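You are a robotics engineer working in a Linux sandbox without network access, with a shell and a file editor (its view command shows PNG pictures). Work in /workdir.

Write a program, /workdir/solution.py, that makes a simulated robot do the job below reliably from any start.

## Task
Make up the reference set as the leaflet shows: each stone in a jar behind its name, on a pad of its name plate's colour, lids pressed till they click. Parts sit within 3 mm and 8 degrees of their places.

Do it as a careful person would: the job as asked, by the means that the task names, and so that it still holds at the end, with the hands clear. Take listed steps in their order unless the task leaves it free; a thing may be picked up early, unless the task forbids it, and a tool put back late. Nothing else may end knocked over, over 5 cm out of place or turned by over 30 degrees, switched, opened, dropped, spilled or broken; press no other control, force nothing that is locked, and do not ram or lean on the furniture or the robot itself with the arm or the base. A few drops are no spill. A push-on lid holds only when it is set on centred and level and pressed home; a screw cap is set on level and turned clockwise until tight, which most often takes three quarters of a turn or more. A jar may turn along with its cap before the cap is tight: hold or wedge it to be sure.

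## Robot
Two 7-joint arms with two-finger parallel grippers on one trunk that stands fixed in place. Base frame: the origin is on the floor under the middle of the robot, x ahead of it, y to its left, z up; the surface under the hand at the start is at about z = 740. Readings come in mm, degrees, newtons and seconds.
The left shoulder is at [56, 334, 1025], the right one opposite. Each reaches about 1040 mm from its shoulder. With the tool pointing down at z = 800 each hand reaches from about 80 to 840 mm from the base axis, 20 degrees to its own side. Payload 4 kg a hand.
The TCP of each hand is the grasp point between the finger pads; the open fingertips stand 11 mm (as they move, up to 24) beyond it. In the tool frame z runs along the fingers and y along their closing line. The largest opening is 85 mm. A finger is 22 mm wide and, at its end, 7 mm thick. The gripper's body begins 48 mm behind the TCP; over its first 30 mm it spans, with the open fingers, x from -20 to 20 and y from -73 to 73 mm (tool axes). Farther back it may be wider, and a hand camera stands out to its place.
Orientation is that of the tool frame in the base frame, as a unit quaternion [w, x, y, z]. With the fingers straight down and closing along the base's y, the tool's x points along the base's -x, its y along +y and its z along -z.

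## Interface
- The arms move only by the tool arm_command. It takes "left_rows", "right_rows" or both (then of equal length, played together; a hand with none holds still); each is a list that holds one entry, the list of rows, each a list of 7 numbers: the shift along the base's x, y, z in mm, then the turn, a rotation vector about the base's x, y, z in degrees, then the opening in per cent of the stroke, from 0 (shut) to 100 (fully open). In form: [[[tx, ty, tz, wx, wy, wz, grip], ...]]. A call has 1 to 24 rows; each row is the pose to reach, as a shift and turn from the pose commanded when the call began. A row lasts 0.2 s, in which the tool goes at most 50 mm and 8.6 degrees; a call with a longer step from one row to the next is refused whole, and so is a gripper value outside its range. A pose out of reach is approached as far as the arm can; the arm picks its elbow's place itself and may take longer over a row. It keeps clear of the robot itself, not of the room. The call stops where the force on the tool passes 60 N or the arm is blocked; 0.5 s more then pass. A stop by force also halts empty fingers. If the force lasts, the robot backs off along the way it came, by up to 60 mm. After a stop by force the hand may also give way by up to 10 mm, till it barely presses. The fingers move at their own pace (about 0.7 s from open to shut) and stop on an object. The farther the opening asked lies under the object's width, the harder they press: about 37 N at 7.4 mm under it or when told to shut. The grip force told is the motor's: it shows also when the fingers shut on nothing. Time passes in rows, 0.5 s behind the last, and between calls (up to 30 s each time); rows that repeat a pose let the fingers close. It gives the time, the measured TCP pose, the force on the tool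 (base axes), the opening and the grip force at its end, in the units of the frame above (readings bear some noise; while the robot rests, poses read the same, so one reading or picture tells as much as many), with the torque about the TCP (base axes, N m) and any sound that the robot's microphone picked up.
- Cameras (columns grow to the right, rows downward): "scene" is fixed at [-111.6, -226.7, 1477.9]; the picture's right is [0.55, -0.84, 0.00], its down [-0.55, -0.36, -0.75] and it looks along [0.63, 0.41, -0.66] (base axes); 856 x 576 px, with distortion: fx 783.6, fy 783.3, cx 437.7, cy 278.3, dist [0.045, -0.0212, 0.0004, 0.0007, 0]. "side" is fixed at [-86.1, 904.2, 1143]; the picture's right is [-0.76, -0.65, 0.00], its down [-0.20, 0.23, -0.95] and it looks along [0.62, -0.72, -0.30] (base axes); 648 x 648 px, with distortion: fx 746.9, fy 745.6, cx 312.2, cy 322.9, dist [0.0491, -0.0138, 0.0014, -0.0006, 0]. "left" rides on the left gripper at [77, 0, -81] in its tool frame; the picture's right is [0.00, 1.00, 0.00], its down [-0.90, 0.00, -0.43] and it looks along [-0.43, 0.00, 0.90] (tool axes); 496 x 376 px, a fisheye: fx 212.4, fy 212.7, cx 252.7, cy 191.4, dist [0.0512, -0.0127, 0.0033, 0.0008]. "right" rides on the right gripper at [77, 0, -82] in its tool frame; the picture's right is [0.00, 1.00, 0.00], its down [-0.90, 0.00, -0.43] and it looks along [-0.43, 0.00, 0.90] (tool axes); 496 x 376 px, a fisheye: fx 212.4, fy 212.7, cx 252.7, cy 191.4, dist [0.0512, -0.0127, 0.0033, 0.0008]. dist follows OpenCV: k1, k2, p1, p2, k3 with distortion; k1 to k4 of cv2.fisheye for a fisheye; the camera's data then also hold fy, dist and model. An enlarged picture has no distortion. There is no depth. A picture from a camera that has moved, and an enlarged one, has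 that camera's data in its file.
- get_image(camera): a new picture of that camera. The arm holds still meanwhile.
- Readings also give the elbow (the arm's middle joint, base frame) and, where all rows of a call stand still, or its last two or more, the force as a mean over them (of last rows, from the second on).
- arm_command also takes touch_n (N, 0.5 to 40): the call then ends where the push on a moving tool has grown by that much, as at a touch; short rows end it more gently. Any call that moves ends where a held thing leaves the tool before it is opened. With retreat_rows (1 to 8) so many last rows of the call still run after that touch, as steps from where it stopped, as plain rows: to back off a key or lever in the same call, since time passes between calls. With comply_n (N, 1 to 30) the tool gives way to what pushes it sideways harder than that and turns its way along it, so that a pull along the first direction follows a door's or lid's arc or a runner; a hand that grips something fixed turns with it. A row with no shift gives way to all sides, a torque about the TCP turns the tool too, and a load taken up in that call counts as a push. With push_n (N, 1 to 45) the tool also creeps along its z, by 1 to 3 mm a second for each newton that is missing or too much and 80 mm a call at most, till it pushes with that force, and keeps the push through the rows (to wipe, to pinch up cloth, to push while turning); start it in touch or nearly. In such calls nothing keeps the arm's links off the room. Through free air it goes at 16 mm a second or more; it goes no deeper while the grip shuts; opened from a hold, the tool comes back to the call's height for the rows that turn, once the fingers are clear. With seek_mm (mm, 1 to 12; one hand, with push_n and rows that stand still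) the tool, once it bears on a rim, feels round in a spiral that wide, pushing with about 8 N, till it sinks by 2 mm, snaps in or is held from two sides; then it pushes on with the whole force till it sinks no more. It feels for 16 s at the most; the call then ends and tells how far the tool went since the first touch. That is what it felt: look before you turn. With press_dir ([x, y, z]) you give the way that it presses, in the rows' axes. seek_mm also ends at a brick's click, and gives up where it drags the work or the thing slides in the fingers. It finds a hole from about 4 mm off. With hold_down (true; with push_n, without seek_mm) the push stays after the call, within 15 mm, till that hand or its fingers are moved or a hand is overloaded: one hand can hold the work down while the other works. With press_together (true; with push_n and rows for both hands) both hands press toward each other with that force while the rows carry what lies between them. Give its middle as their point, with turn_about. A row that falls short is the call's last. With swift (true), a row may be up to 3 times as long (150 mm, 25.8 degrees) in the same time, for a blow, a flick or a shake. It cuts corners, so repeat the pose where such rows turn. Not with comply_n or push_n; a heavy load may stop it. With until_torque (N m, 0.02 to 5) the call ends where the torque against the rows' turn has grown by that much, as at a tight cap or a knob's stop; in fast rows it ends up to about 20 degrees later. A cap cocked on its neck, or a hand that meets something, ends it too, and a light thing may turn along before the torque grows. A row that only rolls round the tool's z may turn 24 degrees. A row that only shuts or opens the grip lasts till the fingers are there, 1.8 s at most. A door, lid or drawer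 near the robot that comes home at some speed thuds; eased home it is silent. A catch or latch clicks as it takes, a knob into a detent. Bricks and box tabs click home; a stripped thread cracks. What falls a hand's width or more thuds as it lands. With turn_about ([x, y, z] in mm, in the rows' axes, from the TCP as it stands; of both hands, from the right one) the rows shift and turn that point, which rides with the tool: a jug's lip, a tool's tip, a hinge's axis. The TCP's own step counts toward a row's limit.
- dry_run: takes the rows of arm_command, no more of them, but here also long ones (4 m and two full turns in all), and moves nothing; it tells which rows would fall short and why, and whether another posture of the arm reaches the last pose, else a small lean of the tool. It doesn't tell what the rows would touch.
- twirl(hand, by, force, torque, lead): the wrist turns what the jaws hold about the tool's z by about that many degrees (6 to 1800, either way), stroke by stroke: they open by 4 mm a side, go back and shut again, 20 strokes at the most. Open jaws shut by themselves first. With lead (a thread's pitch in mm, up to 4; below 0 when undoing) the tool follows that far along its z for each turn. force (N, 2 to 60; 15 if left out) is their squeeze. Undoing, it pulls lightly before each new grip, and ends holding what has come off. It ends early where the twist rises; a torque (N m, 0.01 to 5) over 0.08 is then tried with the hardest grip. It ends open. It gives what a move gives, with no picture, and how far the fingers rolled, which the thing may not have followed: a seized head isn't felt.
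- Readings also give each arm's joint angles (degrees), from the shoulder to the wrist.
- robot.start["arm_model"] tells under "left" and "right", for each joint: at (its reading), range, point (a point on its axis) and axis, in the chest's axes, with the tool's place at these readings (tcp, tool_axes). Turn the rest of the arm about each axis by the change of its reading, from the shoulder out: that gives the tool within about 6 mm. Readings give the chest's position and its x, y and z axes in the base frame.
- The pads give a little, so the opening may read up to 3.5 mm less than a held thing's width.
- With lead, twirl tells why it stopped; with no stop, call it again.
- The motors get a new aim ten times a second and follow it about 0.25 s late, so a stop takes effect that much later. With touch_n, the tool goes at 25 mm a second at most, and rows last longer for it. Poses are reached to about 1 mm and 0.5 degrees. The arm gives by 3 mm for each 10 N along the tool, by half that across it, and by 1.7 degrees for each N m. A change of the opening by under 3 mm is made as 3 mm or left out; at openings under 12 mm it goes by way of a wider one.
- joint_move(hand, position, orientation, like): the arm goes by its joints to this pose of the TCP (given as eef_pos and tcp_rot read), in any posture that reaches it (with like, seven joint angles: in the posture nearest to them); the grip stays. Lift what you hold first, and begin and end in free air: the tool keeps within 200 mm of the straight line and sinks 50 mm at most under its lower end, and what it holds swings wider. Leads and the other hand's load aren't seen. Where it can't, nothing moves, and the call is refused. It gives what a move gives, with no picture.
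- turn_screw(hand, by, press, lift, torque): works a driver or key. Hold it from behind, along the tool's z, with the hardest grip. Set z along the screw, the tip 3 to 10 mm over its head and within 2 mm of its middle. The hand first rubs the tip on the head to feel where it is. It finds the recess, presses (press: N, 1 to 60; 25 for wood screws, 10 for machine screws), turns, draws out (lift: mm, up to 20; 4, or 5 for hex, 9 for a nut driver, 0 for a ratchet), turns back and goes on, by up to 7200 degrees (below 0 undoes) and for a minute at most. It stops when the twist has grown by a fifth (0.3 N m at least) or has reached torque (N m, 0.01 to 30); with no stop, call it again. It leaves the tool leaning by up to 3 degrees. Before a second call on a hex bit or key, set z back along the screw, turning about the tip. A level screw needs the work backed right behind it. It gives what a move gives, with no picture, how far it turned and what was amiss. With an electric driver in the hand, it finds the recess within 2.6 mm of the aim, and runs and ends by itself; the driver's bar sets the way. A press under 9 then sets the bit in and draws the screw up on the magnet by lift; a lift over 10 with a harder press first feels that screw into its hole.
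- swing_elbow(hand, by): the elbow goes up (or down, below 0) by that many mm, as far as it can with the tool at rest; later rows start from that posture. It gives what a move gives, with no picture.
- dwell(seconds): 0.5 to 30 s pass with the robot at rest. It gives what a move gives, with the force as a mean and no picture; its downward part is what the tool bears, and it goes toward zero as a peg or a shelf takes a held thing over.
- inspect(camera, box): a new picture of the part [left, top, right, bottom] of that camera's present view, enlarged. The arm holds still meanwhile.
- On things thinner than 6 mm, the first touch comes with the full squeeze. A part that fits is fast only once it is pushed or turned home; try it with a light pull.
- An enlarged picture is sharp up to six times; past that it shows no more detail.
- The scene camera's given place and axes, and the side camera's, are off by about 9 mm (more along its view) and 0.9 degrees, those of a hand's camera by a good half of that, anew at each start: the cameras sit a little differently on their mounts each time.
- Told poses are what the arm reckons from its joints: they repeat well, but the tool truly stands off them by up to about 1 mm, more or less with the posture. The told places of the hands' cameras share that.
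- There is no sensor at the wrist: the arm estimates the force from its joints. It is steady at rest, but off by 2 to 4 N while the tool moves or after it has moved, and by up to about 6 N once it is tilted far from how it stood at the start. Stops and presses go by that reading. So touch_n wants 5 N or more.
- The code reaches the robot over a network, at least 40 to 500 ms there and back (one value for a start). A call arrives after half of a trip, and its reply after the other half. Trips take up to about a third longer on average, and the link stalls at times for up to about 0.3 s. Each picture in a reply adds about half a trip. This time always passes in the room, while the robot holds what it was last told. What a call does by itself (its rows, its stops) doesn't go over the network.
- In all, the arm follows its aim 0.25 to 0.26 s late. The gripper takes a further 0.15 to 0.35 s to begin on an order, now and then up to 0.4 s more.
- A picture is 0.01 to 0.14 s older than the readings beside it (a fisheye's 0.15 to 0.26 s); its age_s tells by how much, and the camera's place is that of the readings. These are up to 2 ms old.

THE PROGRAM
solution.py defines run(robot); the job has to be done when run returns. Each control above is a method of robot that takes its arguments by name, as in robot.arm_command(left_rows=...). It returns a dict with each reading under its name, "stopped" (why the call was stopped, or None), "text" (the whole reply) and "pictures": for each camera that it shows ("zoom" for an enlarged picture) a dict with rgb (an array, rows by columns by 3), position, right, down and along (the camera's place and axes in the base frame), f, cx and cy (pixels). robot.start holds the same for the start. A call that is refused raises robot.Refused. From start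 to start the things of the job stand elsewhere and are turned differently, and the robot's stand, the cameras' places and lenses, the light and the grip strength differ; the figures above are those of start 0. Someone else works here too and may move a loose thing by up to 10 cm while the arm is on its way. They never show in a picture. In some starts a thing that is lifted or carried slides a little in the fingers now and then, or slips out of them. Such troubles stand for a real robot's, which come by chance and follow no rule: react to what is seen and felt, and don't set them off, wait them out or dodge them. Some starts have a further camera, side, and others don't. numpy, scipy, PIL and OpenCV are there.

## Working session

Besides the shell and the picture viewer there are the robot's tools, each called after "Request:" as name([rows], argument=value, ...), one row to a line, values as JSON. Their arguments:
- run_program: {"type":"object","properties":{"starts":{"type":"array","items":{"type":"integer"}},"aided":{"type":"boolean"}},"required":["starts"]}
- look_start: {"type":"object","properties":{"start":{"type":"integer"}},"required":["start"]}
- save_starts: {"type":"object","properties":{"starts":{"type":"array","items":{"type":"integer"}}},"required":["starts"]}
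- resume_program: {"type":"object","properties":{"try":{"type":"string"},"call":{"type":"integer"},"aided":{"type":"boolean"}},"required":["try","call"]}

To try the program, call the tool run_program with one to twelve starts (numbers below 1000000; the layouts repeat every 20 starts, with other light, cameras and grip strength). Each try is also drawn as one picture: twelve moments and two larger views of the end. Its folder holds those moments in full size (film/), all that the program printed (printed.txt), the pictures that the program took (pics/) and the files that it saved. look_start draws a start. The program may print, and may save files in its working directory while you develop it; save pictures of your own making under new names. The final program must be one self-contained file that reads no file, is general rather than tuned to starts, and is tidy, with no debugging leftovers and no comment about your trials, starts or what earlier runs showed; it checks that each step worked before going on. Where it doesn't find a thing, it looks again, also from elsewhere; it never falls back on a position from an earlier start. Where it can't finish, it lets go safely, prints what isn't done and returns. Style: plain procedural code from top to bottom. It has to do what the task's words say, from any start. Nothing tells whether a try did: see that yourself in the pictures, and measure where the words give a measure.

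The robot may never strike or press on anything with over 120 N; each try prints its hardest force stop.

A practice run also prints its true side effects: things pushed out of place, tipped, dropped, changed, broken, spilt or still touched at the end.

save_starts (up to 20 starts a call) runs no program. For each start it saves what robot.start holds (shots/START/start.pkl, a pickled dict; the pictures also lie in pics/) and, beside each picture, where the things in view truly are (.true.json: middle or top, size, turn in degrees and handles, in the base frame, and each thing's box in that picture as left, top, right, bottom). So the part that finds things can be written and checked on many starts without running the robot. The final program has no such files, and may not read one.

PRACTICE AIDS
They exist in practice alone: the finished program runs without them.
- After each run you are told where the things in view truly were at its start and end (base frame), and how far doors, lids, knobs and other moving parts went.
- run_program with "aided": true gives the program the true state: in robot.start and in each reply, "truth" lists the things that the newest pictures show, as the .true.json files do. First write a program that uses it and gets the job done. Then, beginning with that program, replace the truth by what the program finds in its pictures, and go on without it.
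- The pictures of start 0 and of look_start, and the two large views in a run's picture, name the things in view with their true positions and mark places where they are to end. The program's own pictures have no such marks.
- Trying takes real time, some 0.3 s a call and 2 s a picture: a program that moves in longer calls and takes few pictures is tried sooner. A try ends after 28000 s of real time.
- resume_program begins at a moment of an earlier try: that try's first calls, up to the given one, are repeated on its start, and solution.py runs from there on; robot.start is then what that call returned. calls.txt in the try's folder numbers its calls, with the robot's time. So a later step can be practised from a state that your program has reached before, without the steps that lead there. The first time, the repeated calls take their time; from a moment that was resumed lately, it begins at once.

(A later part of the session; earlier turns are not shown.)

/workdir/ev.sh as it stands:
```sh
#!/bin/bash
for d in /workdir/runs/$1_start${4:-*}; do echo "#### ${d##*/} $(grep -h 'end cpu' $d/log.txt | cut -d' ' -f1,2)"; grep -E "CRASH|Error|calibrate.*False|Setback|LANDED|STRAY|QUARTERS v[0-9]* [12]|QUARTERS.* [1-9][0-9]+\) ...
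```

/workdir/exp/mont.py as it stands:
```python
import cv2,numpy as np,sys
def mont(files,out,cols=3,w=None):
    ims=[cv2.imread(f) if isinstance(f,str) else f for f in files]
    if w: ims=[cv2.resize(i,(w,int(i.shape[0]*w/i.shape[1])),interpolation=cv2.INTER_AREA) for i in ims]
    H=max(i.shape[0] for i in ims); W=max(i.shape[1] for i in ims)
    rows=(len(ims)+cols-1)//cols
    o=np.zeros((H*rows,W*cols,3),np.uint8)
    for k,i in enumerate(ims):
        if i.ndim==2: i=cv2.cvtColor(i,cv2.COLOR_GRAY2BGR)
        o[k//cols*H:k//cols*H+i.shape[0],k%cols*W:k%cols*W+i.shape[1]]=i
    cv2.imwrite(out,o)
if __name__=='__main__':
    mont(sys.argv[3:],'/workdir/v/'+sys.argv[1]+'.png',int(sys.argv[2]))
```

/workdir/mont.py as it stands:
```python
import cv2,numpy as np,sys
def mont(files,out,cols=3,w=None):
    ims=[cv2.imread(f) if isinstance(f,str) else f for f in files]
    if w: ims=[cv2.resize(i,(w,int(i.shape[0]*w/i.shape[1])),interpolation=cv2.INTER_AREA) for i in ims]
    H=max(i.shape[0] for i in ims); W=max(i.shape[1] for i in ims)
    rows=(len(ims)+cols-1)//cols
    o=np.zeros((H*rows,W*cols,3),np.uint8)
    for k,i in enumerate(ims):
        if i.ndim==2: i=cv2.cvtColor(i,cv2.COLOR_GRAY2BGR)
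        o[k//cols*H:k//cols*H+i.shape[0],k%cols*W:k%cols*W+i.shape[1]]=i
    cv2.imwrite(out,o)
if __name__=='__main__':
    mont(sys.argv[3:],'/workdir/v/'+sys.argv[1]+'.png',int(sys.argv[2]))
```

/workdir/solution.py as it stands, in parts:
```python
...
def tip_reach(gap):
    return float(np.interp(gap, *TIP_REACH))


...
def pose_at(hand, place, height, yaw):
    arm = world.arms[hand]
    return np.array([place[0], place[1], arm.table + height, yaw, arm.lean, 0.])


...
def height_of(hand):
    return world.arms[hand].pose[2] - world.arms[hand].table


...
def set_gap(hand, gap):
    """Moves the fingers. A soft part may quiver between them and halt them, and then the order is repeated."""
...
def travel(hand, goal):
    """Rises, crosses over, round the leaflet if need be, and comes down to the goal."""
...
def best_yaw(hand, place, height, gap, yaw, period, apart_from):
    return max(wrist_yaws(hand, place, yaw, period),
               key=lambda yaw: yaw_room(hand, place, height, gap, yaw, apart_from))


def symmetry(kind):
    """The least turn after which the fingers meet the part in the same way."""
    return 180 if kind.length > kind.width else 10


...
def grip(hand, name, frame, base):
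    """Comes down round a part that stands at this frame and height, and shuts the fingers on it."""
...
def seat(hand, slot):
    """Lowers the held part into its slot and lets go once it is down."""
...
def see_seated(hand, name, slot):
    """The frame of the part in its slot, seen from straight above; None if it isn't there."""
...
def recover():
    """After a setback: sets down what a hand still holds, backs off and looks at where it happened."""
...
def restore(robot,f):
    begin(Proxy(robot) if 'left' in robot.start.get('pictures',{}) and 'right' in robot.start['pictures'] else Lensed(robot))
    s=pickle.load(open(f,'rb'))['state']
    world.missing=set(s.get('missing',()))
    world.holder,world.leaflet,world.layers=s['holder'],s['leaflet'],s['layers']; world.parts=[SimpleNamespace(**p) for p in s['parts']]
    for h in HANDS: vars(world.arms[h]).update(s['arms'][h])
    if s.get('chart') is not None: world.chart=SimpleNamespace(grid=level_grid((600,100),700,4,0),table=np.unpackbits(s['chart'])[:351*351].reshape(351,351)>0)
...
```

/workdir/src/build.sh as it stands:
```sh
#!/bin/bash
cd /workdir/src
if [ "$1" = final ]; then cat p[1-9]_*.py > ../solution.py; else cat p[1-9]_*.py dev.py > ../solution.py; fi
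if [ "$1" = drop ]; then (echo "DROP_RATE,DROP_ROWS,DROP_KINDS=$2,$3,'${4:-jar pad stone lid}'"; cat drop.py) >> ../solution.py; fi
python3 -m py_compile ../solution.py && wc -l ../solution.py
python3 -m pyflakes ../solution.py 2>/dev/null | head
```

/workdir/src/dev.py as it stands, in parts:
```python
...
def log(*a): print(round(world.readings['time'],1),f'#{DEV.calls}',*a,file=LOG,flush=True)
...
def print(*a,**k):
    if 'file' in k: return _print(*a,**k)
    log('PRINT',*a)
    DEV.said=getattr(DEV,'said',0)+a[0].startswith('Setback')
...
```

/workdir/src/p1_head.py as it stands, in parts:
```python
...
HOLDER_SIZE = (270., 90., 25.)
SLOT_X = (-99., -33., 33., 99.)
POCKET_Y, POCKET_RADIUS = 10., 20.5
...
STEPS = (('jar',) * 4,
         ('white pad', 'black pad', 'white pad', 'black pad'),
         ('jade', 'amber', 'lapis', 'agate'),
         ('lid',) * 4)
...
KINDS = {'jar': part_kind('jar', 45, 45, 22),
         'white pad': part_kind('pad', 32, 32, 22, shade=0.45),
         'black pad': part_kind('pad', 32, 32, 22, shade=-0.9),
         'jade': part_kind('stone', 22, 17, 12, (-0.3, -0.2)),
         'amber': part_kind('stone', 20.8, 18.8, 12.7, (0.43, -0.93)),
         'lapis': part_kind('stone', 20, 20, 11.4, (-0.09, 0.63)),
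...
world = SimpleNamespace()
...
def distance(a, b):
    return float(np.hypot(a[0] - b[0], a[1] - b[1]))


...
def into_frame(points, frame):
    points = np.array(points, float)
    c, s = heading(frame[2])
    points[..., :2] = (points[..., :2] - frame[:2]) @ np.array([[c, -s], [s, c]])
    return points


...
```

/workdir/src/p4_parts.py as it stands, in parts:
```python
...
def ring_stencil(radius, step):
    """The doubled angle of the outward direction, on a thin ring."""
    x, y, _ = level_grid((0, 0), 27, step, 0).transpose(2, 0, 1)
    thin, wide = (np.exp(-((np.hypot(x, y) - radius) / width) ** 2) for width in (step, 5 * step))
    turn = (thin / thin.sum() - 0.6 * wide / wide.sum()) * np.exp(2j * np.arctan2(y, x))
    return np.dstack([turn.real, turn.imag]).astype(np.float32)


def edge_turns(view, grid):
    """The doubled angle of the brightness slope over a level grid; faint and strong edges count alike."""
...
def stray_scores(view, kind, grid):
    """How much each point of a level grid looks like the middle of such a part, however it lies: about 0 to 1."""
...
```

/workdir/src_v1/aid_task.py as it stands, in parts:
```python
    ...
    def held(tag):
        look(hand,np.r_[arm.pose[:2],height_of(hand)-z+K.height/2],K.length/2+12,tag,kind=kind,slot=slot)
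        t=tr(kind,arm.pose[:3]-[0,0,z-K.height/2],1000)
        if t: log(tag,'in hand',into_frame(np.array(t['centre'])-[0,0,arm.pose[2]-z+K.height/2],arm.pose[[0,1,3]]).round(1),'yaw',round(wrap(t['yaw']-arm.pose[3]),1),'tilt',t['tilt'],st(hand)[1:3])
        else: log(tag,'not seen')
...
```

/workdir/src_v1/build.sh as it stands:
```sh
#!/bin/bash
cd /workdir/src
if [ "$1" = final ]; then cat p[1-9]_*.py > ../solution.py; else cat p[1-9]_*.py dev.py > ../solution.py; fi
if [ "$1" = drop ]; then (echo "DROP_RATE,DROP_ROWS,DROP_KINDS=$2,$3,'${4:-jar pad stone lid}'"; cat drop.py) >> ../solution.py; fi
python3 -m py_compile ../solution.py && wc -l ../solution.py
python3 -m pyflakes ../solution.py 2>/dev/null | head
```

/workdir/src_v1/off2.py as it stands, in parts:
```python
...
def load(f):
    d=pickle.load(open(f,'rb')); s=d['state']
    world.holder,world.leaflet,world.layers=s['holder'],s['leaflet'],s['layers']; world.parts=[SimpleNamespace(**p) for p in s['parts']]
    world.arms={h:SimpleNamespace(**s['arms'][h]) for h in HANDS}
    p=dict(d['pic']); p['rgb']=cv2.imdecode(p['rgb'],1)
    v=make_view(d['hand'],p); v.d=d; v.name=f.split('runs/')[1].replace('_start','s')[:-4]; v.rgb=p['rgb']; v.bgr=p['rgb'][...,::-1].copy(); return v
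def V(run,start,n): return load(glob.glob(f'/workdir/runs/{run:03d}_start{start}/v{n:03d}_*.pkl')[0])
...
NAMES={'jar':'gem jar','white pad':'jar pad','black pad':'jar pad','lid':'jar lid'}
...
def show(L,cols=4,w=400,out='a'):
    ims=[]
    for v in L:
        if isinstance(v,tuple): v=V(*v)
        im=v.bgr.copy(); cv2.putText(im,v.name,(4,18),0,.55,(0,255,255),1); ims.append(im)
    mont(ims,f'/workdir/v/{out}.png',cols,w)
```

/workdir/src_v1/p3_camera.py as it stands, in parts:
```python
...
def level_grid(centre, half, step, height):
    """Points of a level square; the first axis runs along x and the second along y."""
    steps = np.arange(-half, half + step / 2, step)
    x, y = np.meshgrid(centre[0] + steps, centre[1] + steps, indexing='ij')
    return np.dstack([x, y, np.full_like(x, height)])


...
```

```bash
cd /workdir; sed -n 245,275p runs/030_start65/log.txt | cut -c1-200; echo; grep -n -A32 "#545 LANDED" runs/030_start64/log.txt | cut -c1-200 | grep -v "holder v\|truth"; sed -n '/#561/,$p' runs/030_start64/log.txt | grep -v "holder v" | cut -c1-170 | head -70
```

```text
858.7 #501    lower short -0.0 h26.2 gap 29.3/0.2 F[0.5, -0.2, 2.9]
862.0 #503  grip h26.3 gap 16.8/20.5 F[0.5, -0.2, 3.0] [0.17 0.  ]
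867.8 #506    holder v140 True 2 [-0.14  0.02  0.01]
867.8 #506  hold [0.17 0.  ] h80.2 gap 16.8/21.0 F[0.4, -0.6, 1.7]
871.2 #508    lower short 0.0 h66.3 gap 16.8/21.0 F[0.3, 0.5, 3.4]
871.2 #509    holder v141 True 2 [0.14 0.15 0.  ]
876.4 #513    holder v142 True 2 [-0.08 -0.29  0.01]
876.4 #514     truth [('jar pad', [577.0, 60.0, 771.0], 0), ('jade ston', [578.0, 60.0, 784.0], 0), ('gem jar', [513.0, 75.0, 767.0], 0), ('gem jar', [577.0, 60.0, 767.0], 0), ('jar pad', [449.0, 89.0
876.4 #514    seated v143 [  0.34   0.23 178.02] score 0.06 (array([0.76, 1.2 , 0.5 ]), -2.0, 0)
876.4 #514  TAKE OUT [577.59  59.03 178.02]
883.8 #518    lower short -0.3 h65.9 gap 25.5/0.2 F[-0.2, -1.5, 1.5]
883.8 #519    stopped stopped in row 3 (right hand): the held thing left the tool; the commanded pose is now the measured one
890.9 #522 PRINT Setback: the fingers did not get a steady hold of the jade
890.9 #522  recover ('right', array([578.3 ,  59.7 , 808.8 ,  -1.83,  -0.  ,  -0.11]), None)
896.3 #526     truth [('jar pad', [577.0, 61.0, 771.0], 0), ('jade ston', [578.0, 60.0, 784.0], 0), ('gem jar', [513.0, 75.0, 767.0], 0), ('gem jar', [577.0, 60.0, 767.0], 0), ('jar pad', [512.0, 74.0
896.3 #526  look_round v144 [578.3  59.7] aga[535,-20] amb[575,-62] jar[425,324]? lap[581,-94] lid[473,-115] lid[556,-245] lid[662,-49] lid[699,-133]
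896.3 #526 == jade 0
900.1 #529    holder v145 True 2 [ 0.05  0.08 -0.04]
900.1 #530     truth [('jar pad', [577.0, 61.0, 771.0], 0), ('jade ston', [578.0, 60.0, 784.0], 0), ('gem jar', [513.0, 75.0, 767.0], 0), ('gem jar', [577.0, 60.0, 767.0], 0), ('jar pad', [449.0, 89.0
900.1 #530    seated v146 [  0.91   0.85 177.75] score 0.06 (array([0.73, 1.19, 0.5 ]), -2.0, 0)
900.1 #530  TAKE OUT [578.17  59.67 177.75]
908.6 #534    lower short -0.4 h65.8 gap 25.5/0.0 F[-0.3, -0.4, 1.7]
908.6 #535    stopped stopped in row 3 (right hand): the held thing left the tool; the commanded pose is now the measured one
914.7 #538 PRINT Setback: the fingers did not get a steady hold of the jade
914.7 #538  recover ('right', array([579.1 ,  60.  , 807.3 ,  -2.29,  -0.23,   0.12]), None)
920.2 #542     truth [('jar pad', [578.0, 60.0, 771.0], 0), ('jade ston', [579.0, 60.0, 784.0], 0), ('gem jar', [513.0, 75.0, 767.0], 0), ('gem jar', [578.0, 59.0, 767.0], 0), ('jar pad', [512.0, 74.0
920.2 #542  look_round v147 [579.1  60. ] aga[535,-20] amb[575,-60] jar[425,324]? lap[581,-92] lid[473,-115] lid[556,-245] lid[662,-48] lid[699,-133]
920.2 #542 == jade 0
923.9 #545    holder v148 True 2 [-0.12  0.09  0.02]
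923.9 #546     truth [('jar pad', [578.0, 60.0, 771.0], 0), ('jade ston', [579.0, 60.0, 784.0], 0), ('gem jar', [513.0, 75.0, 767.0], 0), ('gem jar', [578.0, 59.0, 767.0], 0), ('jar pad', [449.0, 89.0
923.9 #546    seated v149 [  1.38   1.02 177.91] score 0.05 (array([1.84, 1.07, 0.5 ]), -2.0, 0)

278:739.2 #545 LANDED lid v158 [([-20.0, -17.0], 45.0, 25)]
279-739.2 #545 == lid 1
282-741.2 #548    seated v160 None score 0.12 (array([ 18.22, -23.73,   1.  ]), -111.0, 25)
285-744.8 #551    seated v162 None score 0.13 (array([ 18.25, -23.61,   1.  ]), -111.0, 25)
286-751.2 #554 joint move right [-24.1, 20.2, -6.0, 84.8, 2.0, 75.4, 164.0] None
287-760.9 #561  STRAY v165 lid None
288-760.9 #561  pick left lid [608.43  47.64] 0
289-773.2 #569  QUARTERS v168 0 lid None
290-773.2 #570    measure v169 [0.42 0.   0.  ] score 0.51 None
291-777.7 #572    lower short -0.5 h28.3 gap 59.7/0.1 F[0.8, 1.2, 0.5]
292-780.9 #574  grip h29.4 gap 45.6/35.8 F[0.3, 0.9, 3.2] [0.08 0.  ]
294-785.0 #578    measure v171 [-0.22 -0.02  0.  ] score 0.33 (array([ 18.1, -23.3, -35. ]), -111.0, 25)
295-785.0 #578  hold [0.18 0.12] h97.4 gap 45.6/36.2 F[0.4, 0.6, -0.6]
296-788.6 #581    lower short 12.3 h72.7 gap 45.2/35.3 F[-1.1, 1.4, 3.7]
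297-792.1 #585    TILTED [('amber stone', [422.0, 202.0, 785.0], 147), ('jar lid', [456.0, 174.0, 785.0], 23)]
299-792.1 #586    measure v173 None score 0.07 (array([ 29.8, -20.1, -34.9]), -88.0, 23)
300-792.1 #586  hold [0.18 0.12] h97.3 gap 45.2/35.3 F[0.3, 1.8, -1.1]
301-794.6 #588    lower short 12.2 h72.6 gap 45.2/35.2 F[-0.2, 1.2, 4.7]
302-798.1 #592    TILTED [('amber stone', [430.0, 193.0, 786.0], 116), ('jar lid', [457.0, 174.0, 785.0], 24)]
304-798.1 #593    measure v175 None score 0.07 (array([ 31. , -19.4, -35.3]), -88.0, 24)
305-798.1 #593  hold [0.18 0.12] h97.7 gap 45.2/35.0 F[0.3, 0.3, -0.4]
306-801.9 #596    lower short 11.5 h71.9 gap 45.2/35.9 F[0.2, 0.8, 4.8]
307-801.9 #596 PRINT Setback: the lid would not go into its place
308-801.9 #596  recover ('left', array([426.1 , 193.1 , 811.9 , 152.71,  -0.17,  -0.2 ]), 'lid')
309-803.0 #597  put_down left [428. 296.]
310-813.2 #604    lower short 6.8 h35.7 gap 45.2/35.1 F[-0.2, 1.6, -0.1]
760.9 #561  STRAY v165 lid None
760.9 #561  pick left lid [608.43  47.64] 0
773.2 #569  QUARTERS v168 0 lid None
773.2 #570    measure v169 [0.42 0.   0.  ] score 0.51 None
777.7 #572    lower short -0.5 h28.3 gap 59.7/0.1 F[0.8, 1.2, 0.5]
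780.9 #574  grip h29.4 gap 45.6/35.8 F[0.3, 0.9, 3.2] [0.08 0.  ]
785.0 #578    measure v171 [-0.22 -0.02  0.  ] score 0.33 (array([ 18.1, -23.3, -35. ]), -111.0, 25)
785.0 #578  hold [0.18 0.12] h97.4 gap 45.6/36.2 F[0.4, 0.6, -0.6]
788.6 #581    lower short 12.3 h72.7 gap 45.2/35.3 F[-1.1, 1.4, 3.7]
792.1 #585    TILTED [('amber stone', [422.0, 202.0, 785.0], 147), ('jar lid', [456.0, 174.0, 785.0], 23)]
792.1 #586    measure v173 None score 0.07 (array([ 29.8, -20.1, -34.9]), -88.0, 23)
792.1 #586  hold [0.18 0.12] h97.3 gap 45.2/35.3 F[0.3, 1.8, -1.1]
794.6 #588    lower short 12.2 h72.6 gap 45.2/35.2 F[-0.2, 1.2, 4.7]
798.1 #592    TILTED [('amber stone', [430.0, 193.0, 786.0], 116), ('jar lid', [457.0, 174.0, 785.0], 24)]
798.1 #593    measure v175 None score 0.07 (array([ 31. , -19.4, -35.3]), -88.0, 24)
798.1 #593  hold [0.18 0.12] h97.7 gap 45.2/35.0 F[0.3, 0.3, -0.4]
801.9 #596    lower short 11.5 h71.9 gap 45.2/35.9 F[0.2, 0.8, 4.8]
801.9 #596 PRINT Setback: the lid would not go into its place
801.9 #596  recover ('left', array([426.1 , 193.1 , 811.9 , 152.71,  -0.17,  -0.2 ]), 'lid')
803.0 #597  put_down left [428. 296.]
813.2 #604    lower short 6.8 h35.7 gap 45.2/35.1 F[-0.2, 1.6, -0.1]
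816.1 #606 == lid 1
817.7 #608    TILTED [('amber stone', [429.0, 193.0, 786.0], 116), ('jar lid', [458.0, 174.0, 785.0], 24)]
817.7 #609     truth [('gem jar', [362.0, 179.0, 767.0], 0), ('jar pad', [362.0, 179.0, 771.0], 0), ('gem jar', [426.0, 194.0, 767.0], 0), ('jar pad', [426.0, 194.0, 771.
817.7 #609    seated v177 None score 0.14 (array([ 32.22, -19.26,   1.  ]), -90.0, 24)
821.3 #612     truth [('gem jar', [362.0, 179.0, 767.0], 0), ('jar pad', [362.0, 179.0, 771.0], 0), ('gem jar', [426.0, 194.0, 767.0], 0), ('jar pad', [426.0, 194.0, 771.
821.3 #612    seated v179 None score 0.15 (array([ 32.04, -19.07,   1.  ]), -90.0, 24)
827.9 #619  STRAY v182 lid None
827.9 #619  pick left lid [428. 296.] 0
831.1 #622 PRINT Setback: the lid is not where it was seen
831.1 #622  recover ('left', array([379.2 , 236.4 , 949.9 , 229.8 ,  -0.1 ,  -0.05]), None)
831.1 #622 == lid 1
834.6 #626     truth [('gem jar', [362.0, 179.0, 767.0], 0), ('jar pad', [362.0, 179.0, 771.0], 0), ('gem jar', [426.0, 194.0, 767.0], 0), ('jar pad', [426.0, 194.0, 771.
834.6 #626    seated v185 None score 0.14 (array([ 31.84, -19.19,   1.  ]), -90.0, 24)
842.6 #630     truth [('gem jar', [362.0, 179.0, 767.0], 0), ('jar pad', [362.0, 179.0, 771.0], 0), ('gem jar', [426.0, 194.0, 767.0], 0), ('jar pad', [426.0, 194.0, 771.
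842.6 #630    seated v187 None score 0.16 (array([ 32.27, -18.98,   1.  ]), -90.0, 24)
849.1 #637  STRAY v190 lid None
849.1 #637  pick left lid [445.09 282.56] 0
862.5 #645  QUARTERS v193 0 lid None
862.5 #646    measure v194 [0.71 0.59 0.  ] score 0.48 None
867.1 #648    lower short -0.0 h28.8 gap 60.4/0.1 F[-0.2, 0.5, 0.5]
870.3 #650  grip h28.8 gap 45.2/35.8 F[-0.1, 0.3, 0.7] [-0.39  0.  ]
875.2 #654    measure v196 [-0.08 -0.15  0.  ] score 0.35 (array([ 31.9, -19. , -34.5]), -90.0, 24)
875.2 #654  hold [0.   0.17] h96.3 gap 45.2/35.6 F[0.3, 0.9, -1.0]
880.5 #658    lower short 5.6 h65.4 gap 45.2/35.8 F[-0.4, 0.2, 0.5]
880.5 #659    SEEK ['the left tool went since the first touch: [-1.8, 2.5, 0.7]']
880.5 #659    stopped stopped in row 2 (left hand): it sank and bears again, or is held from two sides; the commanded pose is now th
889.2 #660    lower short 1.1 h60.9 gap 45.2/36.9 F[-1.1, 0.7, 2.2]
889.2 #661    TILTED [('amber stone', [428.0, 194.0, 785.0], 156)]
893.6 #665    TILTED [('amber stone', [429.0, 193.0, 785.0], 157)]
893.6 #666     truth [('gem jar', [362.0, 179.0, 767.0], 0), ('jar pad', [362.0, 179.0, 771.0], 0), ('gem jar', [426.0, 195.0, 767.0], 0), ('jar pad', [425.0, 195.0, 771.
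893.6 #666    seated v199 [-0.49  1.1   0.  ] score 0.58 (array([ 42.12, -23.79,  -7.  ]), -82.0, 0)
901.6 #671    lower short 3.9 h80.6 gap 0.0/26.7 F[0.0, 0.4, 1.7]
901.6 #672    ['heard: snap']
905.4 #674  pressed True
905.4 #674 == lid 2
906.8 #676    TILTED [('amber stone', [428.0, 193.0, 784.0], 165)]
906.8 #677     truth [('gem jar', [362.0, 179.0, 767.0], 0), ('jar pad', [362.0, 179.0, 771.0], 0), ('gem jar', [426.0, 195.0, 767.0], 0), ('jar pad', [425.0, 195.0, 771.
906.8 #677    seated v201 None score 0.14 (array([-22.3, -38.9,  -7. ]), -82.0, 0)
910.4 #680     truth [('gem jar', [362.0, 179.0, 767.0], 0), ('jar pad', [362.0, 179.0, 771.0], 0), ('gem jar', [426.0, 195.0, 767.0], 0), ('jar pad', [425.0, 195.0, 771.
910.4 #680    seated v203 None score 0.15 (array([-22.22, -38.44,  -7.  ]), -82.0, 0)
917.3 #687  STRAY v206 lid (array([468.23, 168.42,  37.  ]), array([  2.96, -23.22,  37.  ]), ([468.0, 169.0, 777.0], -82.0, 0))
917.3 #687  GRAB left lid [468.23 168.42] 25.0 29.0
927.5 #690    lower short 0.2 h51.0 gap 60.4/0.1 F[-0.5, 1.5, 0.9]
930.9 #692  grabbed h51.3 gap 46.1/36.0 F[0.6, 0.9, 2.9]
930.9 #692  put_down left [492.  88.]
938.0 #696    lower short 0.9 h26.7 gap 46.1/36.0 F[-0.1, 0.3, 2.2]
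940.9 #698  pick left lid [492.  88.] 0
943.9 #701    TILTED [('amber stone', [429.0, 193.0, 784.0], 167)]
952.6 #706  QUARTERS v209 0 lid ([491.0, 95.0, 752.0], -81.0, 0)
```

```bash
cd /workdir; ./ev.sh 030 130 70 63 | tail -n +22; grep -n "jade" runs/030_start63/log.txt | tail -8 | cut -c1-200; cat src/strayset.py
```

```text
#662 QUARTERS v190 2 jade ([432, 372, 746], 159, 158)
#662 GRAB left jade [432 370] 0 2
#776 LANDED agate v216 [([145, 3], 6, 158)]
#791 QUARTERS v223 2 agate ([633, 64, 746], 149, 158)
#791 GRAB left agate [632 65] 0 2
#858 LANDED lid v236 [([-83, -3], 47, 34)]
#871 STRAY v243 lid None
#906 : lid would not go into its place
#926 STRAY v260 lid None
#965 : lid would not go into its place
#975 : something is in way of lid
#1091 STRAY v288 lid None
#1095 ['heard: thud']
#1102 GRAB left lid [763 16] 0 7
#1160 STRAY v309 lid None
#1169 QUARTERS v313 1 lid ([773, 79, 765], 5, 116)
#1169 GRAB left lid [775 80] 0 7
#1185 : lid is not where it was seen
#1199 STRAY v321 lid None
#1207 QUARTERS v324 2 lid ([645, 2, 752], 46, 180)
#1207 GRAB left lid [645 1] 0 7
#1284 STRAY v341 lid None
#1298 GRAB right lid [715 -58 ] 0 7
#1345 PRINT JADE: not done, lacks lid
571:1860.3 #1084     truth [('gem jar', [641.0, 241.0, 767.0], 0), ('jar pad', [640.0, 176.0, 771.0], 0), ('jade ston', [639.0, 307.0, 784.0], 0), ('gem jar', [640.0, 175.0, 767.0], 0), ('jar pad', [6
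602:1947.5 #1138     truth [('gem jar', [641.0, 242.0, 767.0], 0), ('jar pad', [640.0, 176.0, 771.0], 0), ('jade ston', [639.0, 307.0, 784.0], 0), ('gem jar', [640.0, 175.0, 767.0], 0), ('jar pad', [6
610:1965.4 #1150     truth [('gem jar', [640.0, 242.0, 767.0], 0), ('jar pad', [640.0, 176.0, 771.0], 0), ('jade ston', [639.0, 307.0, 784.0], 0), ('gem jar', [640.0, 175.0, 767.0], 0), ('jar pad', [6
613:1970.0 #1153     truth [('gem jar', [640.0, 242.0, 767.0], 0), ('jar pad', [640.0, 176.0, 771.0], 0), ('jade ston', [639.0, 307.0, 784.0], 0), ('gem jar', [640.0, 175.0, 767.0], 0), ('jar pad', [6
631:2027.8 #1189     truth [('gem jar', [640.0, 242.0, 767.0], 0), ('jar pad', [640.0, 176.0, 771.0], 0), ('jade ston', [639.0, 307.0, 784.0], 0), ('gem jar', [640.0, 175.0, 767.0], 0), ('jar pad', [6
634:2032.0 #1192     truth [('gem jar', [640.0, 242.0, 767.0], 0), ('jar pad', [640.0, 176.0, 771.0], 0), ('jade ston', [639.0, 307.0, 784.0], 0), ('gem jar', [640.0, 175.0, 767.0], 0), ('jar pad', [6
649:2123.3 #1237     truth [('jade ston', [639.0, 307.0, 784.0], 0), ('gem jar', [640.0, 308.0, 767.0], 0), ('jar pad', [640.0, 308.0, 771.0], 0), ('jar lid', [508.0, 328.0, 752.0], 0), ('jar lid', [5
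663:2161.7 #1261     truth [('gem jar', [640.0, 242.0, 767.0], 0), ('jar pad', [641.0, 176.0, 771.0], 0), ('jade ston', [639.0, 307.0, 784.0], 0), ('gem jar', [641.0, 175.0, 767.0], 0), ('jar pad', [6
from off2 import *
import re
D=[]
for lg in sorted(glob.glob('/workdir/runs/024_*/log.txt')):
    s=int(lg.split('start')[1].split('/')[0]); prev={}
    for name,n in re.findall(r'THROWN (.*) v(\d+)',open(lg).read()):
        n=int(n); vs=[V(24,s,k) for k in(n-2,n-1,n,n+1)]
        T={}
        for v in vs:
            for t in v.d['truth']:
                if NAMES.get(name,name) in t['name']: T[tuple(t['centre'])]=t
        step=[name in q for q in STEPS].index(True); h=th(vs[1]); out=[]
        for c,t in T.items():
            l=into_frame(np.array(c[:2]),h)
            if any(distance(l,(SLOT_X[k],10))<3 and world.layers[k]>step and t['tilt']<5 and c[2]<790 and abs(c[2]-740-KINDS[name].seat-KINDS[name].height/2)<2 for k in range(4)): continue
            if abs(l[0])<230 and abs(l[1])<140: out.append((c,l.round().astype(int).tolist(),int(c[2]-740),t['tilt']))
        new=[o for o in out if not any(np.linalg.norm(np.subtract(o[0],p))<3 for p in prev.get(name,[])) ]
        prev[name]=[o[0] for o in out]
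        D.append((s,n,name,out))
        print(s,n,name,''.join(map(str,world.layers)),[o[1:] for o in new if (abs(o[1][0])<170 and abs(o[1][1])<80) or o[3]>3],end=' | ')
    print()
pickle.dump(D,open('/workdir/v/stray.pkl','wb'))
```

```bash
cd /workdir; grep -H -A4 "TAKE OUT" runs/0[0-2]*/log.txt | grep -E "TAKE OUT|grip h|Setback" | cut -c1-150 | head -30; cd src; cat > t24.py <<'E'
from off2 import *
for s,n,name,slot in ((62,99,'jar',3),(62,118,'jar',3),(64,165,'lid',1),(64,182,'lid',1),(63,243,'lid',0),(63,260,'lid',0),(63,288,'lid',0),(63,341,'lid',0),(61,74,'jar',3),(61,93,'jar',3),(62,79,'jar',3),(66,130,'black pad',3),(63,121,'black pad',3)):
    views=[V(30,s,k) for k in (n-2,n-1,n)]
    kind, grid = KINDS[name], level_grid(world.holder, 180, 2, 0)
    x, y, _ = into_frame(grid, world.holder).transpose(2, 0, 1)
    wanted = (np.abs(x) < HOLDER_SIZE[0] / 2 + 5) & (np.abs(y) < HOLDER_SIZE[1] / 2 + 5)
    for other, middle in enumerate(SLOT_X):
        if kind.family in ('jar', 'lid') or name == STEPS[1][other] and other != slot:
            wanted &= np.hypot(x - middle, y - POCKET_Y) > (20 if kind.family == 'pad' else 13)
    points = np.array([grid + [0, 0, height] for height in range(28, 53, 3)])
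    scores = wanted * np.array([np.mean([stray_scores(view, kind, level) for view in views], 0) for level in points])
    p=points[scores == scores.max()][0]
    T={tuple(t['centre']):t for v in views for t in v.d['truth'] if NAMES[name] in t['name']}
    print(s,n,name,round(float(scores.max()),2),into_frame(p,world.holder).round(),[(into_frame(np.array(c),world.holder).round().tolist(),t['tilt']) for c,t in T.items() if t['tilt']>3])
show([(30,62,98),(30,64,164),(30,63,241),(30,66,123),(30,66,124),(30,63,340)],3,560)
E
python3 t24.py
```

```text
runs/017_start1/log.txt:601.5 #461  TAKE OUT [394.85 155.1  -27.33]
runs/017_start1/log.txt-609.7 #466  grip h65.1 gap 16.0/16.9 F[-1.9, -1.1, 1.2] [0.27 0.   0.  ]
runs/020_start22/log.txt:517.0 #330  TAKE OUT [532.01 169.53  83.17]
runs/020_start22/log.txt-528.2 #336  grip h65.2 gap 16.8/14.5 F[1.9, -0.3, 1.2] [-0.04  0.  ]
runs/020_start23/log.txt:414.6 #292  TAKE OUT [640.92 307.44  78.47]
runs/020_start23/log.txt-424.5 #298  grip h65.2 gap 16.8/18.8 F[-0.9, 0.1, -1.2] [0.2 0. ]
runs/022_start31/log.txt:484.3 #329  TAKE OUT [448.48  93.02   2.77]
runs/022_start31/log.txt-494.5 #335  grip h66.2 gap 18.9/17.2 F[-2.3, 1.5, -1.0] [-0.22  0.  ]
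62 99 jar 0.5 [  5. -11.  40.] [([7.0, -13.0, 783.0], 25)]
62 118 jar 0.42 [  5. -11.  37.] [([7.0, -13.0, 783.0], 25)]
64 165 lid 0.53 [-20. -16.  46.] [([-20.0, -17.0, 785.0], 25)]
64 182 lid 0.55 [ -6. -17.  46.] [([-6.0, -16.0, 785.0], 24)]
63 243 lid 0.47 [-82.  -2.  52.] [([-83.0, -3.0, 787.0], 34)]
63 260 lid 0.39 [22.  2. 37.] [([-94.0, 3.0, 785.0], 23)]
63 288 lid 0.42 [22.  2. 37.] [([-32.0, -38.0, 913.0], 45), ([-42.0, -58.0, 765.0], 121), ([68.0, -39.0, 913.0], 45), ([168.0, -38.0, 913.0], 45)]
63 341 lid 0.47 [-110.    2.   31.] [([-42.0, -58.0, 765.0], 122)]
61 74 jar 0.39 [23.  0. 31.] [([96.0, -107.0, 751.0], 180)]
61 93 jar 0.41 [87.  3. 49.] [([96.0, -107.0, 751.0], 180)]
62 79 jar 0.43 [-86.   4.  52.] []
66 130 black pad 0.16 [-65. -11.  52.] [([127.0, 72.0, 756.0], 90)]
63 121 black pad 0.16 [108. -28.  28.] [([-23.0, 86.0, 751.0], 180)]
```

View /workdir/v/a.png

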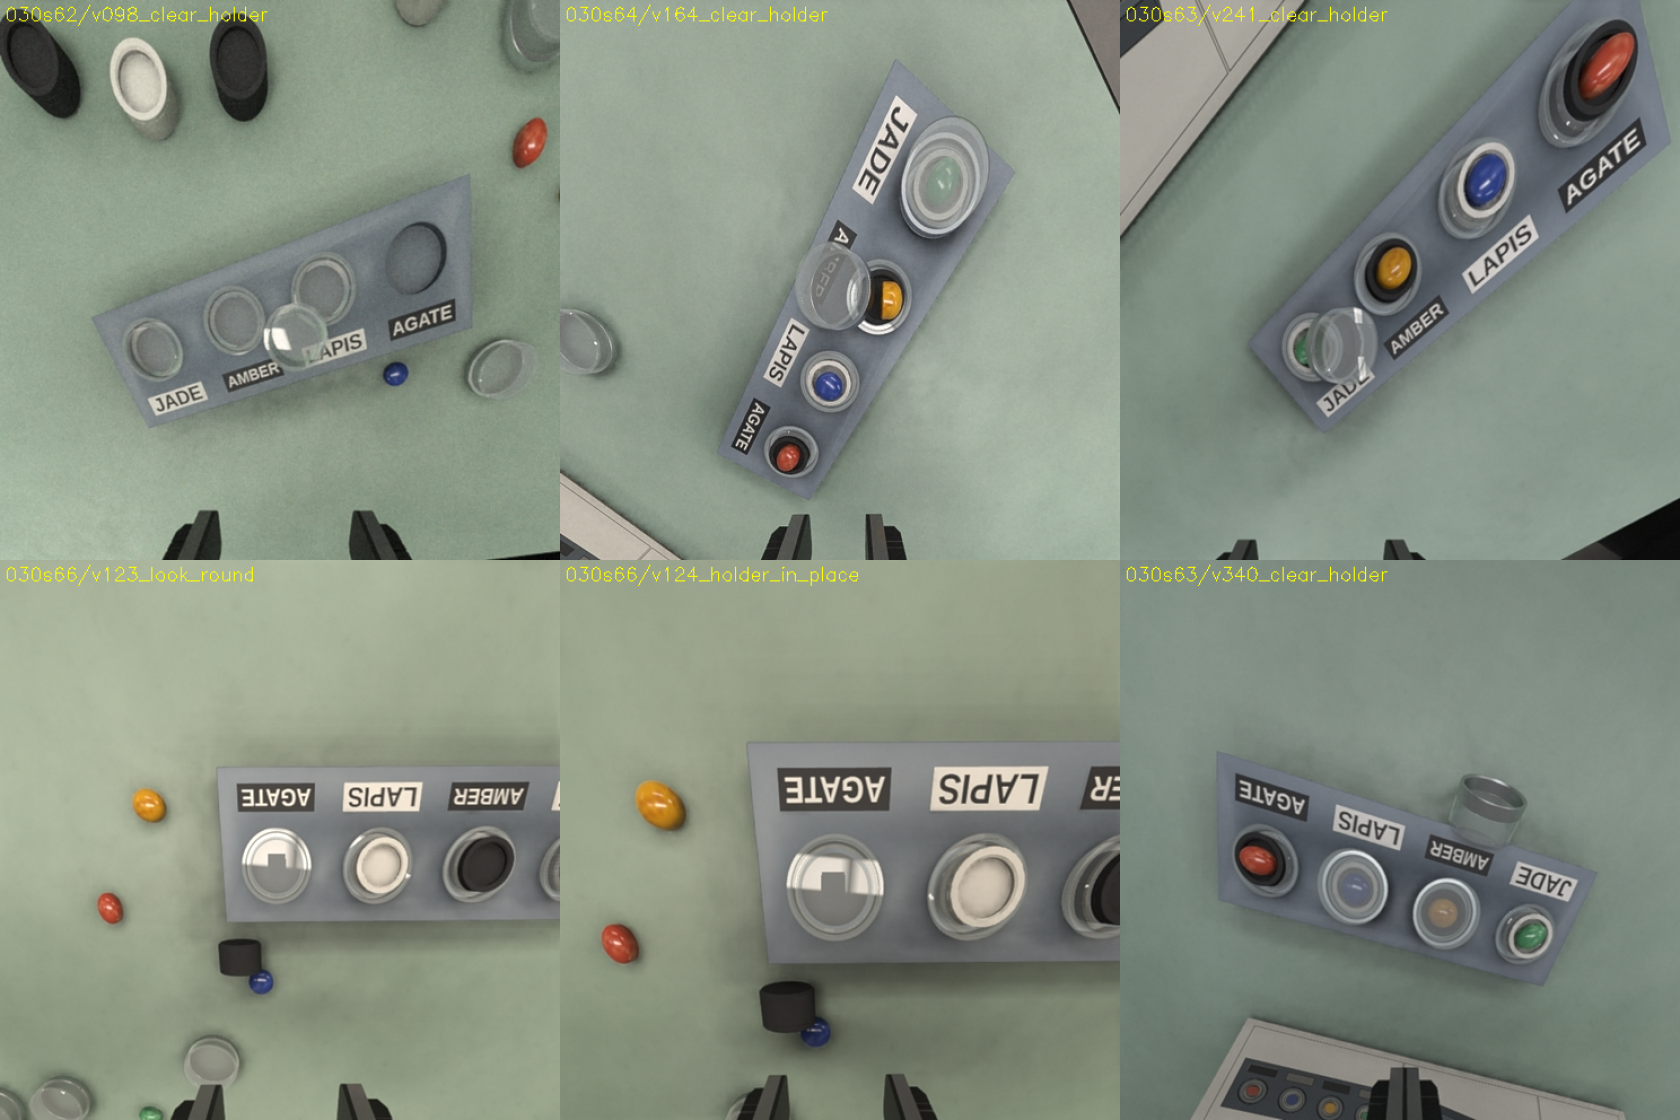

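```bash
cd /workdir/src; cat > t25.py <<'E'
from off2 import *
from multiprocessing import Pool
D=[(24,s,(n-2,n-1,n),name) for s,n,name,out in pickle.load(open('/workdir/v/stray.pkl','rb')) if name in('jar','lid')]
import re
for lg in sorted(glob.glob('/workdir/runs/030_*/log.txt')):
    s=int(lg.split('start')[1].split('/')[0]); L=re.findall(r'STRAY v(\d+) (jar|lid)',open(lg).read())
    D+=[(30,s,(int(n)-2,int(n)-1,int(n)),name) for n,name in L[:7]]
def one(d):
    r,s,ns,name=d
    views=[V(r,s,k) for k in ns]
    kind, grid = KINDS[name], level_grid(world.holder, 180, 2, 0)
    x, y, _ = into_frame(grid, world.holder).transpose(2, 0, 1)
    wanted = (np.abs(x) < HOLDER_SIZE[0] / 2 + 5) & (np.abs(y) < HOLDER_SIZE[1] / 2 + 5)
    away=np.min([np.hypot(x - middle, y - POCKET_Y) for middle in SLOT_X],0)
    wanted&=away>13
    H=list(range(20,66,3))
    S={}
    TU=np.array([[edge_turns(v,grid+[0,0,h]) for v in views] for h in H])
    def ring(t,st): return sum(cv2.filter2D(t[...,k],-1,st[...,k]) for k in(0,1))
    st=ring_stencil(22,2)
    A=np.array([ring(t.mean(0),st) for t in TU])
    M=np.array([ring(t.mean(0)*(away>24)[...,None].astype(np.float32),st) for t in TU])
    S['pair']=1.25*(A[:-5]+A[5:]); S['single']=2.5*A; S['mpair']=1.25*(M[:-5]+M[5:]); S['msingle']=2.5*M
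    k=cv2.getStructuringElement(cv2.MORPH_ELLIPSE,(5,5))
    S['loose']=1.25*(np.array([cv2.dilate(a,k) for a in A[:-5]])+A[5:])
    S['mloose']=1.25*(np.array([cv2.dilate(a,k) for a in M[:-5]])+M[5:])
    T={tuple(t['centre']):t for v in views for t in v.d['truth'] if NAMES[name] in t['name']}
    P=[]
    for c,t in T.items():
        l=into_frame(np.array(c),world.holder)
        if abs(l[0])<142 and abs(l[1])<52 and 768<c[2]<800 and min(distance(l,(m,10)) for m in SLOT_X)>5: P.append((c,t['tilt']))
    near=np.zeros(away.shape,bool)
    for c,t in P: near|=np.linalg.norm(grid[...,:2]-c[:2],axis=2)<9
    far=np.ones(away.shape,bool)
    for c,t in P: far&=np.linalg.norm(grid[...,:2]-c[:2],axis=2)>25
    return d,[t for c,t in P],{n:((sc*(wanted&near)).max(),(sc*(wanted&far)).max()) for n,sc in S.items()}
with Pool(8) as p: R=p.map(one,D)
for n in R[0][2]:
    print(n,'true',np.sort([r[2][n][0] for r in R if r[1]])[:14],'false',np.sort([r[2][n][1] for r in R])[::-1][:8])
print(len(R),sum(bool(r[1]) for r in R))
E
time python3 t25.py
```

```text
pair true [0.24 0.38 0.41 0.42 0.45 0.48 0.5  0.51 0.52 0.52 0.52 0.56 0.58 0.61] false [1.07 1.06 1.04 0.98 0.89 0.88 0.87 0.82]
single true [0.3  0.46 0.48 0.48 0.54 0.61 0.64 0.64 0.64 0.65 0.66 0.68 0.71 0.72] false [1.24 1.24 1.23 1.23 1.13 1.11 1.03 1.02]
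mpair true [0.19 0.25 0.25 0.27 0.3  0.34 0.34 0.37 0.39 0.4  0.44 0.44 0.45 0.46] false [1.07 1.06 1.05 0.84 0.83 0.62 0.6  0.59]
msingle true [0.23 0.34 0.34 0.38 0.38 0.39 0.41 0.45 0.54 0.55 0.57 0.57 0.58 0.62] false [1.24 1.24 1.23 1.04 1.04 0.81 0.8  0.79]
loose true [0.27 0.43 0.45 0.49 0.51 0.55 0.55 0.56 0.57 0.58 0.59 0.59 0.62 0.64] false [1.07 1.06 1.04 0.98 0.97 0.92 0.91 0.85]
mloose true [0.21 0.29 0.29 0.33 0.35 0.37 0.38 0.4  0.42 0.46 0.47 0.48 0.51 0.52] false [1.07 1.06 1.05 0.87 0.86 0.68 0.65 0.65]
62 36
real	0m10.642s
user	0m19.365s
sys	0m0.957s
```

```bash
cd /workdir/src; cat >> t25.py <<'E'
ok=[r for r in R if r[2]['mpair'][1]<0.45]
print(len(ok))
for n in R[0][2]:
    print(n,'margin',np.sort([r[2][n][0]-r[2][n][1] for r in ok if r[1]])[:9],'false',np.sort([r[2][n][1] for r in ok])[::-1][:12])
print([(r[0],r[1],np.round(r[2]['mloose'],2)) for r in ok if r[1] and r[2]['mloose'][0]<.45])
E
python3 t25.py | tail -8
```

```text
53
pair margin [-0.22 -0.02  0.    0.01  0.05  0.06  0.07  0.07  0.08] false [0.59 0.59 0.53 0.49 0.49 0.47 0.47 0.47 0.47 0.47 0.46 0.46]
single margin [-0.2  -0.02 -0.01  0.02  0.09  0.11  0.15  0.15  0.16] false [0.75 0.68 0.6  0.6  0.59 0.57 0.55 0.54 0.53 0.53 0.52 0.51]
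mpair margin [-0.17 -0.08 -0.06 -0.06 -0.01  0.02  0.02  0.02  0.06] false [0.44 0.39 0.38 0.38 0.38 0.38 0.37 0.37 0.37 0.37 0.37 0.37]
msingle margin [-0.19 -0.06 -0.05 -0.05 -0.03 -0.02  0.01  0.02  0.12] false [0.53 0.51 0.5  0.48 0.48 0.47 0.46 0.46 0.46 0.45 0.45 0.44]
loose margin [-0.22 -0.09 -0.07  0.    0.01  0.02  0.02  0.04  0.05] false [0.63 0.6  0.56 0.55 0.55 0.54 0.54 0.54 0.53 0.53 0.53 0.53]
mloose margin [-0.18 -0.08 -0.06 -0.01 -0.    0.02  0.04  0.05  0.07] false [0.47 0.46 0.45 0.44 0.44 0.41 0.41 0.4  0.4  0.4  0.4  0.39]
[((24, 42, (112, 113, 114), 'lid'), [90], array([0.21, 0.38], dtype=float32)), ((30, 62, (56, 57, 58), 'jar'), [25], array([0.42, 0.4 ], dtype=float32)), ((30, 62, (97, 98, 99), 'jar'), [25], array([0.37, 0.32], dtype=float32)), ((30, 62, (116, 117, 118), 'jar'), [25], array([0.29, 0.35], dtype=float32)), ((30, 62, (135, 136, 137), 'jar'), [25], array([0.38, 0.33], dtype=float32)), ((30, 62, (154, 155, 156), 'jar'), [25], array([0.29, 0.36], dtype=float32)), ((30, 62, (173, 174, 175), 'jar'), [25], array([0.33, 0.35], dtype=float32)), ((30, 63, (241, 242, 243), 'lid'), [34], array([0.4 , 0.33], dtype=float32)), ((30, 63, (258, 259, 260), 'lid'), [23], array([0.35, 0.35], dtype=float32))]
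```

```bash
cd /workdir/src; python3 - <<'E'
s=open('t25.py').read()
a=s.index("    S['pair']="); b=s.index("    T={")
s=s[:a]+'''    pair=1.25*(A[:-5]+A[5:]); top=pair[:10].max(0)
    loc=lambda t,n:t*(t>=cv2.dilate(t,np.ones((n,n))))
    S['mpair']=1.25*(M[:-5]+M[5:])*(away>13)
    S['13']=top*(away>13); S['16']=top*(away>16); S['19']=top*(away>19)
    S['loc5']=loc(top,5)*(away>6); S['loc3']=loc(top,3)*(away>6); S['loc5_10']=loc(top,5)*(away>10)
    top=2.5*A[5:].max(0)
    S['s16']=top*(away>16); S['sloc']=loc(top,5)*(away>6); S['mloose']=S['loc5']
'''+s[b:]
s=s.replace("    wanted&=away>13\n","")
open('t25.py','w').write(s)
E
python3 t25.py | tail -12 | cut -c1-900
```

```text
53
mpair margin [-0.17 -0.08 -0.06 -0.06 -0.01  0.02  0.02  0.02  0.06] false [0.44 0.39 0.38 0.38 0.38 0.38 0.37 0.37 0.37 0.37 0.37 0.37]
13 margin [-0.2  -0.04  0.    0.01  0.05  0.06  0.07  0.07  0.08] false [0.59 0.59 0.53 0.49 0.49 0.47 0.47 0.47 0.47 0.47 0.46 0.46]
16 margin [-0.16 -0.13  0.02  0.02  0.09  0.09  0.12  0.12  0.13] false [0.59 0.48 0.45 0.45 0.45 0.44 0.44 0.44 0.44 0.44 0.43 0.43]
19 margin [-0.31 -0.13  0.08  0.09  0.11  0.14  0.15  0.16  0.17] false [0.59 0.44 0.41 0.38 0.38 0.38 0.38 0.38 0.37 0.37 0.37 0.37]
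loc5 margin [-0.33 -0.12 -0.08 -0.08 -0.07 -0.07 -0.07 -0.06 -0.05] false [0.68 0.68 0.67 0.63 0.62 0.62 0.61 0.61 0.6  0.59 0.59 0.58]
loc3 margin [-0.33 -0.12 -0.08 -0.08 -0.07 -0.07 -0.07 -0.06 -0.05] false [0.68 0.68 0.67 0.63 0.62 0.62 0.61 0.61 0.6  0.59 0.59 0.58]
loc5_10 margin [-0.4  -0.2   0.    0.02  0.02  0.06  0.06  0.07  0.08] false [0.62 0.59 0.55 0.54 0.53 0.52 0.51 0.5  0.5  0.5  0.49 0.49]
s16 margin [-0.18 -0.11  0.05  0.05  0.14  0.18  0.19  0.2   0.21] false [0.71 0.57 0.52 0.49 0.49 0.48 0.47 0.47 0.47 0.47 0.47 0.47]
sloc margin [-0.28 -0.24 -0.23 -0.17 -0.07 -0.02 -0.01 -0.01  0.02] false [0.86 0.77 0.75 0.74 0.73 0.73 0.73 0.73 0.72 0.72 0.72 0.71]
mloose margin [-0.33 -0.12 -0.08 -0.08 -0.07 -0.07 -0.07 -0.06 -0.05] false [0.68 0.68 0.67 0.63 0.62 0.62 0.61 0.61 0.6  0.59 0.59 0.58]
[((24, 42, (112, 113, 114), 'lid'), [90], array([0.24, 0.57], dtype=float32)), ((30, 62, (116, 117, 118), 'jar'), [25], array([0.42, 0.5 ], dtype=float32)), ((30, 62, (154, 155, 156), 'jar'), [25], array([0.41, 0.49], dtype=float32)), ((30, 62, (173, 174, 175), 'jar'), [25], array([0.45, 0.56], dtype=float32))]
```

```bash
cd /workdir/src; ./build.sh; cat >> ../solution.py <<'E'
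def run(robot):
    restore(robot,'/workdir/runs/030_start65/v143_see_seated.pkl')
    hand,name,slot='right','jade',0
    kind=KINDS[name]; arm=world.arms[hand]
    frame=see_seated(hand,name,slot)
    for base,turn in ((39.3,10),(38.5,-10),(37.5,10),(39.3,-10),(38.5,10),(37.5,-10)):
        try:
            set_gap(hand, kind.width + 8)
            yaw = best_yaw(hand, frame, base + kind.hold + tip_reach(kind.width), kind.width + 8, frame[2], symmetry(kind), slot)
            travel(hand, pose_at(hand, frame, 105, yaw))
            grip(hand, name, frame, base)
            arm.held.below = height_of(hand) - kind.seat
            seat(hand,slot)
        except Setback as e:
            log('SETBACK',e); recover()
        frame=see_seated(hand,name,slot)
E
```

```text
1587 ../solution.py
```

Request:
resume_program(try="030_start65", call=514, aided=true)

```text
start 65: the program ran to its end; ended at 1011 s after 106 calls; force stops 0; side effects: none; picture: runs/031_start65/film.png
truly, at the start (base frame, mm): jar holder middle [483.0, 92.0, 752.0], turned 167.0 degrees; gem jar middle [554.0, 257.0, 751.0], turned 22.0 degrees; jar pad middle [617.0, 245.0, 751.0], turned -90.0 degrees; jade stone middle [624.0, -145.0, 746.0], turned -89.0 degrees; gem jar middle [476.0, 350.0, 751.0], turned -90.0 degrees; jar pad middle [679.0, 187.0, 751.0], turned -99.0 degrees; amber stone middle [580.0, -46.0, 746.0], turned -57.0 degrees; gem jar middle [558.0, 343.0, 751.0], turned 177.0 degrees; jar pad middle [671.0, 29.0, 751.0], turned -100.0 degrees; lapis stone middle [582.0, -94.0, 745.0], turned -28.0 degrees; gem jar middle [678.0, 401.0, 751.0], turned -87.0 degrees; jar pad middle [669.0, 85.0, 751.0], turned 154.0 degrees; agate stone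 middle [535.0, -20.0, 746.0], turned -27.0 degrees; jar lid middle [474.0, -114.0, 752.0], turned -91.0 degrees; jar lid middle [556.0, -244.0, 752.0], turned -81.0 degrees; jar lid middle [699.0, -133.0, 752.0], turned -111.0 degrees
truly, at the end (base frame, mm): jar holder middle [483.0, 92.0, 752.0], turned 167.0 degrees; gem jar middle [385.0, 104.0, 767.0], turned 143.0 degrees; jar pad middle [578.0, 60.0, 771.0], turned 55.0 degrees; jade stone middle [577.0, 59.0, 784.0], turned -13.0 degrees; gem jar middle [513.0, 75.0, 767.0], turned -162.0 degrees; jar pad middle [386.0, 105.0, 771.0], turned -103.0 degrees; amber stone middle [576.0, -63.0, 746.0], turned -59.0 degrees; gem jar middle [578.0, 60.0, 767.0], turned 84.0 degrees; jar pad middle [449.0, 89.0, 771.0], turned -110.0 degrees; lapis stone middle [582.0, -94.0, 745.0], turned -28.0 degrees; gem jar middle [449.0, 90.0, 767.0], turned 41.0 degrees; jar pad middle [512.0, 74.0, 771.0], turned 68.0 degrees; agate stone middle [535.0, -20.0, 746.0], turned -27.0 degrees; jar lid middle [474.0, -114.0, 752.0], turned -91.0 degrees; jar lid middle [556.0, -244.0, 752.0], turned -81.0 degrees; jar lid middle [699.0, -133.0, 752.0], turned -111.0 degrees
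```

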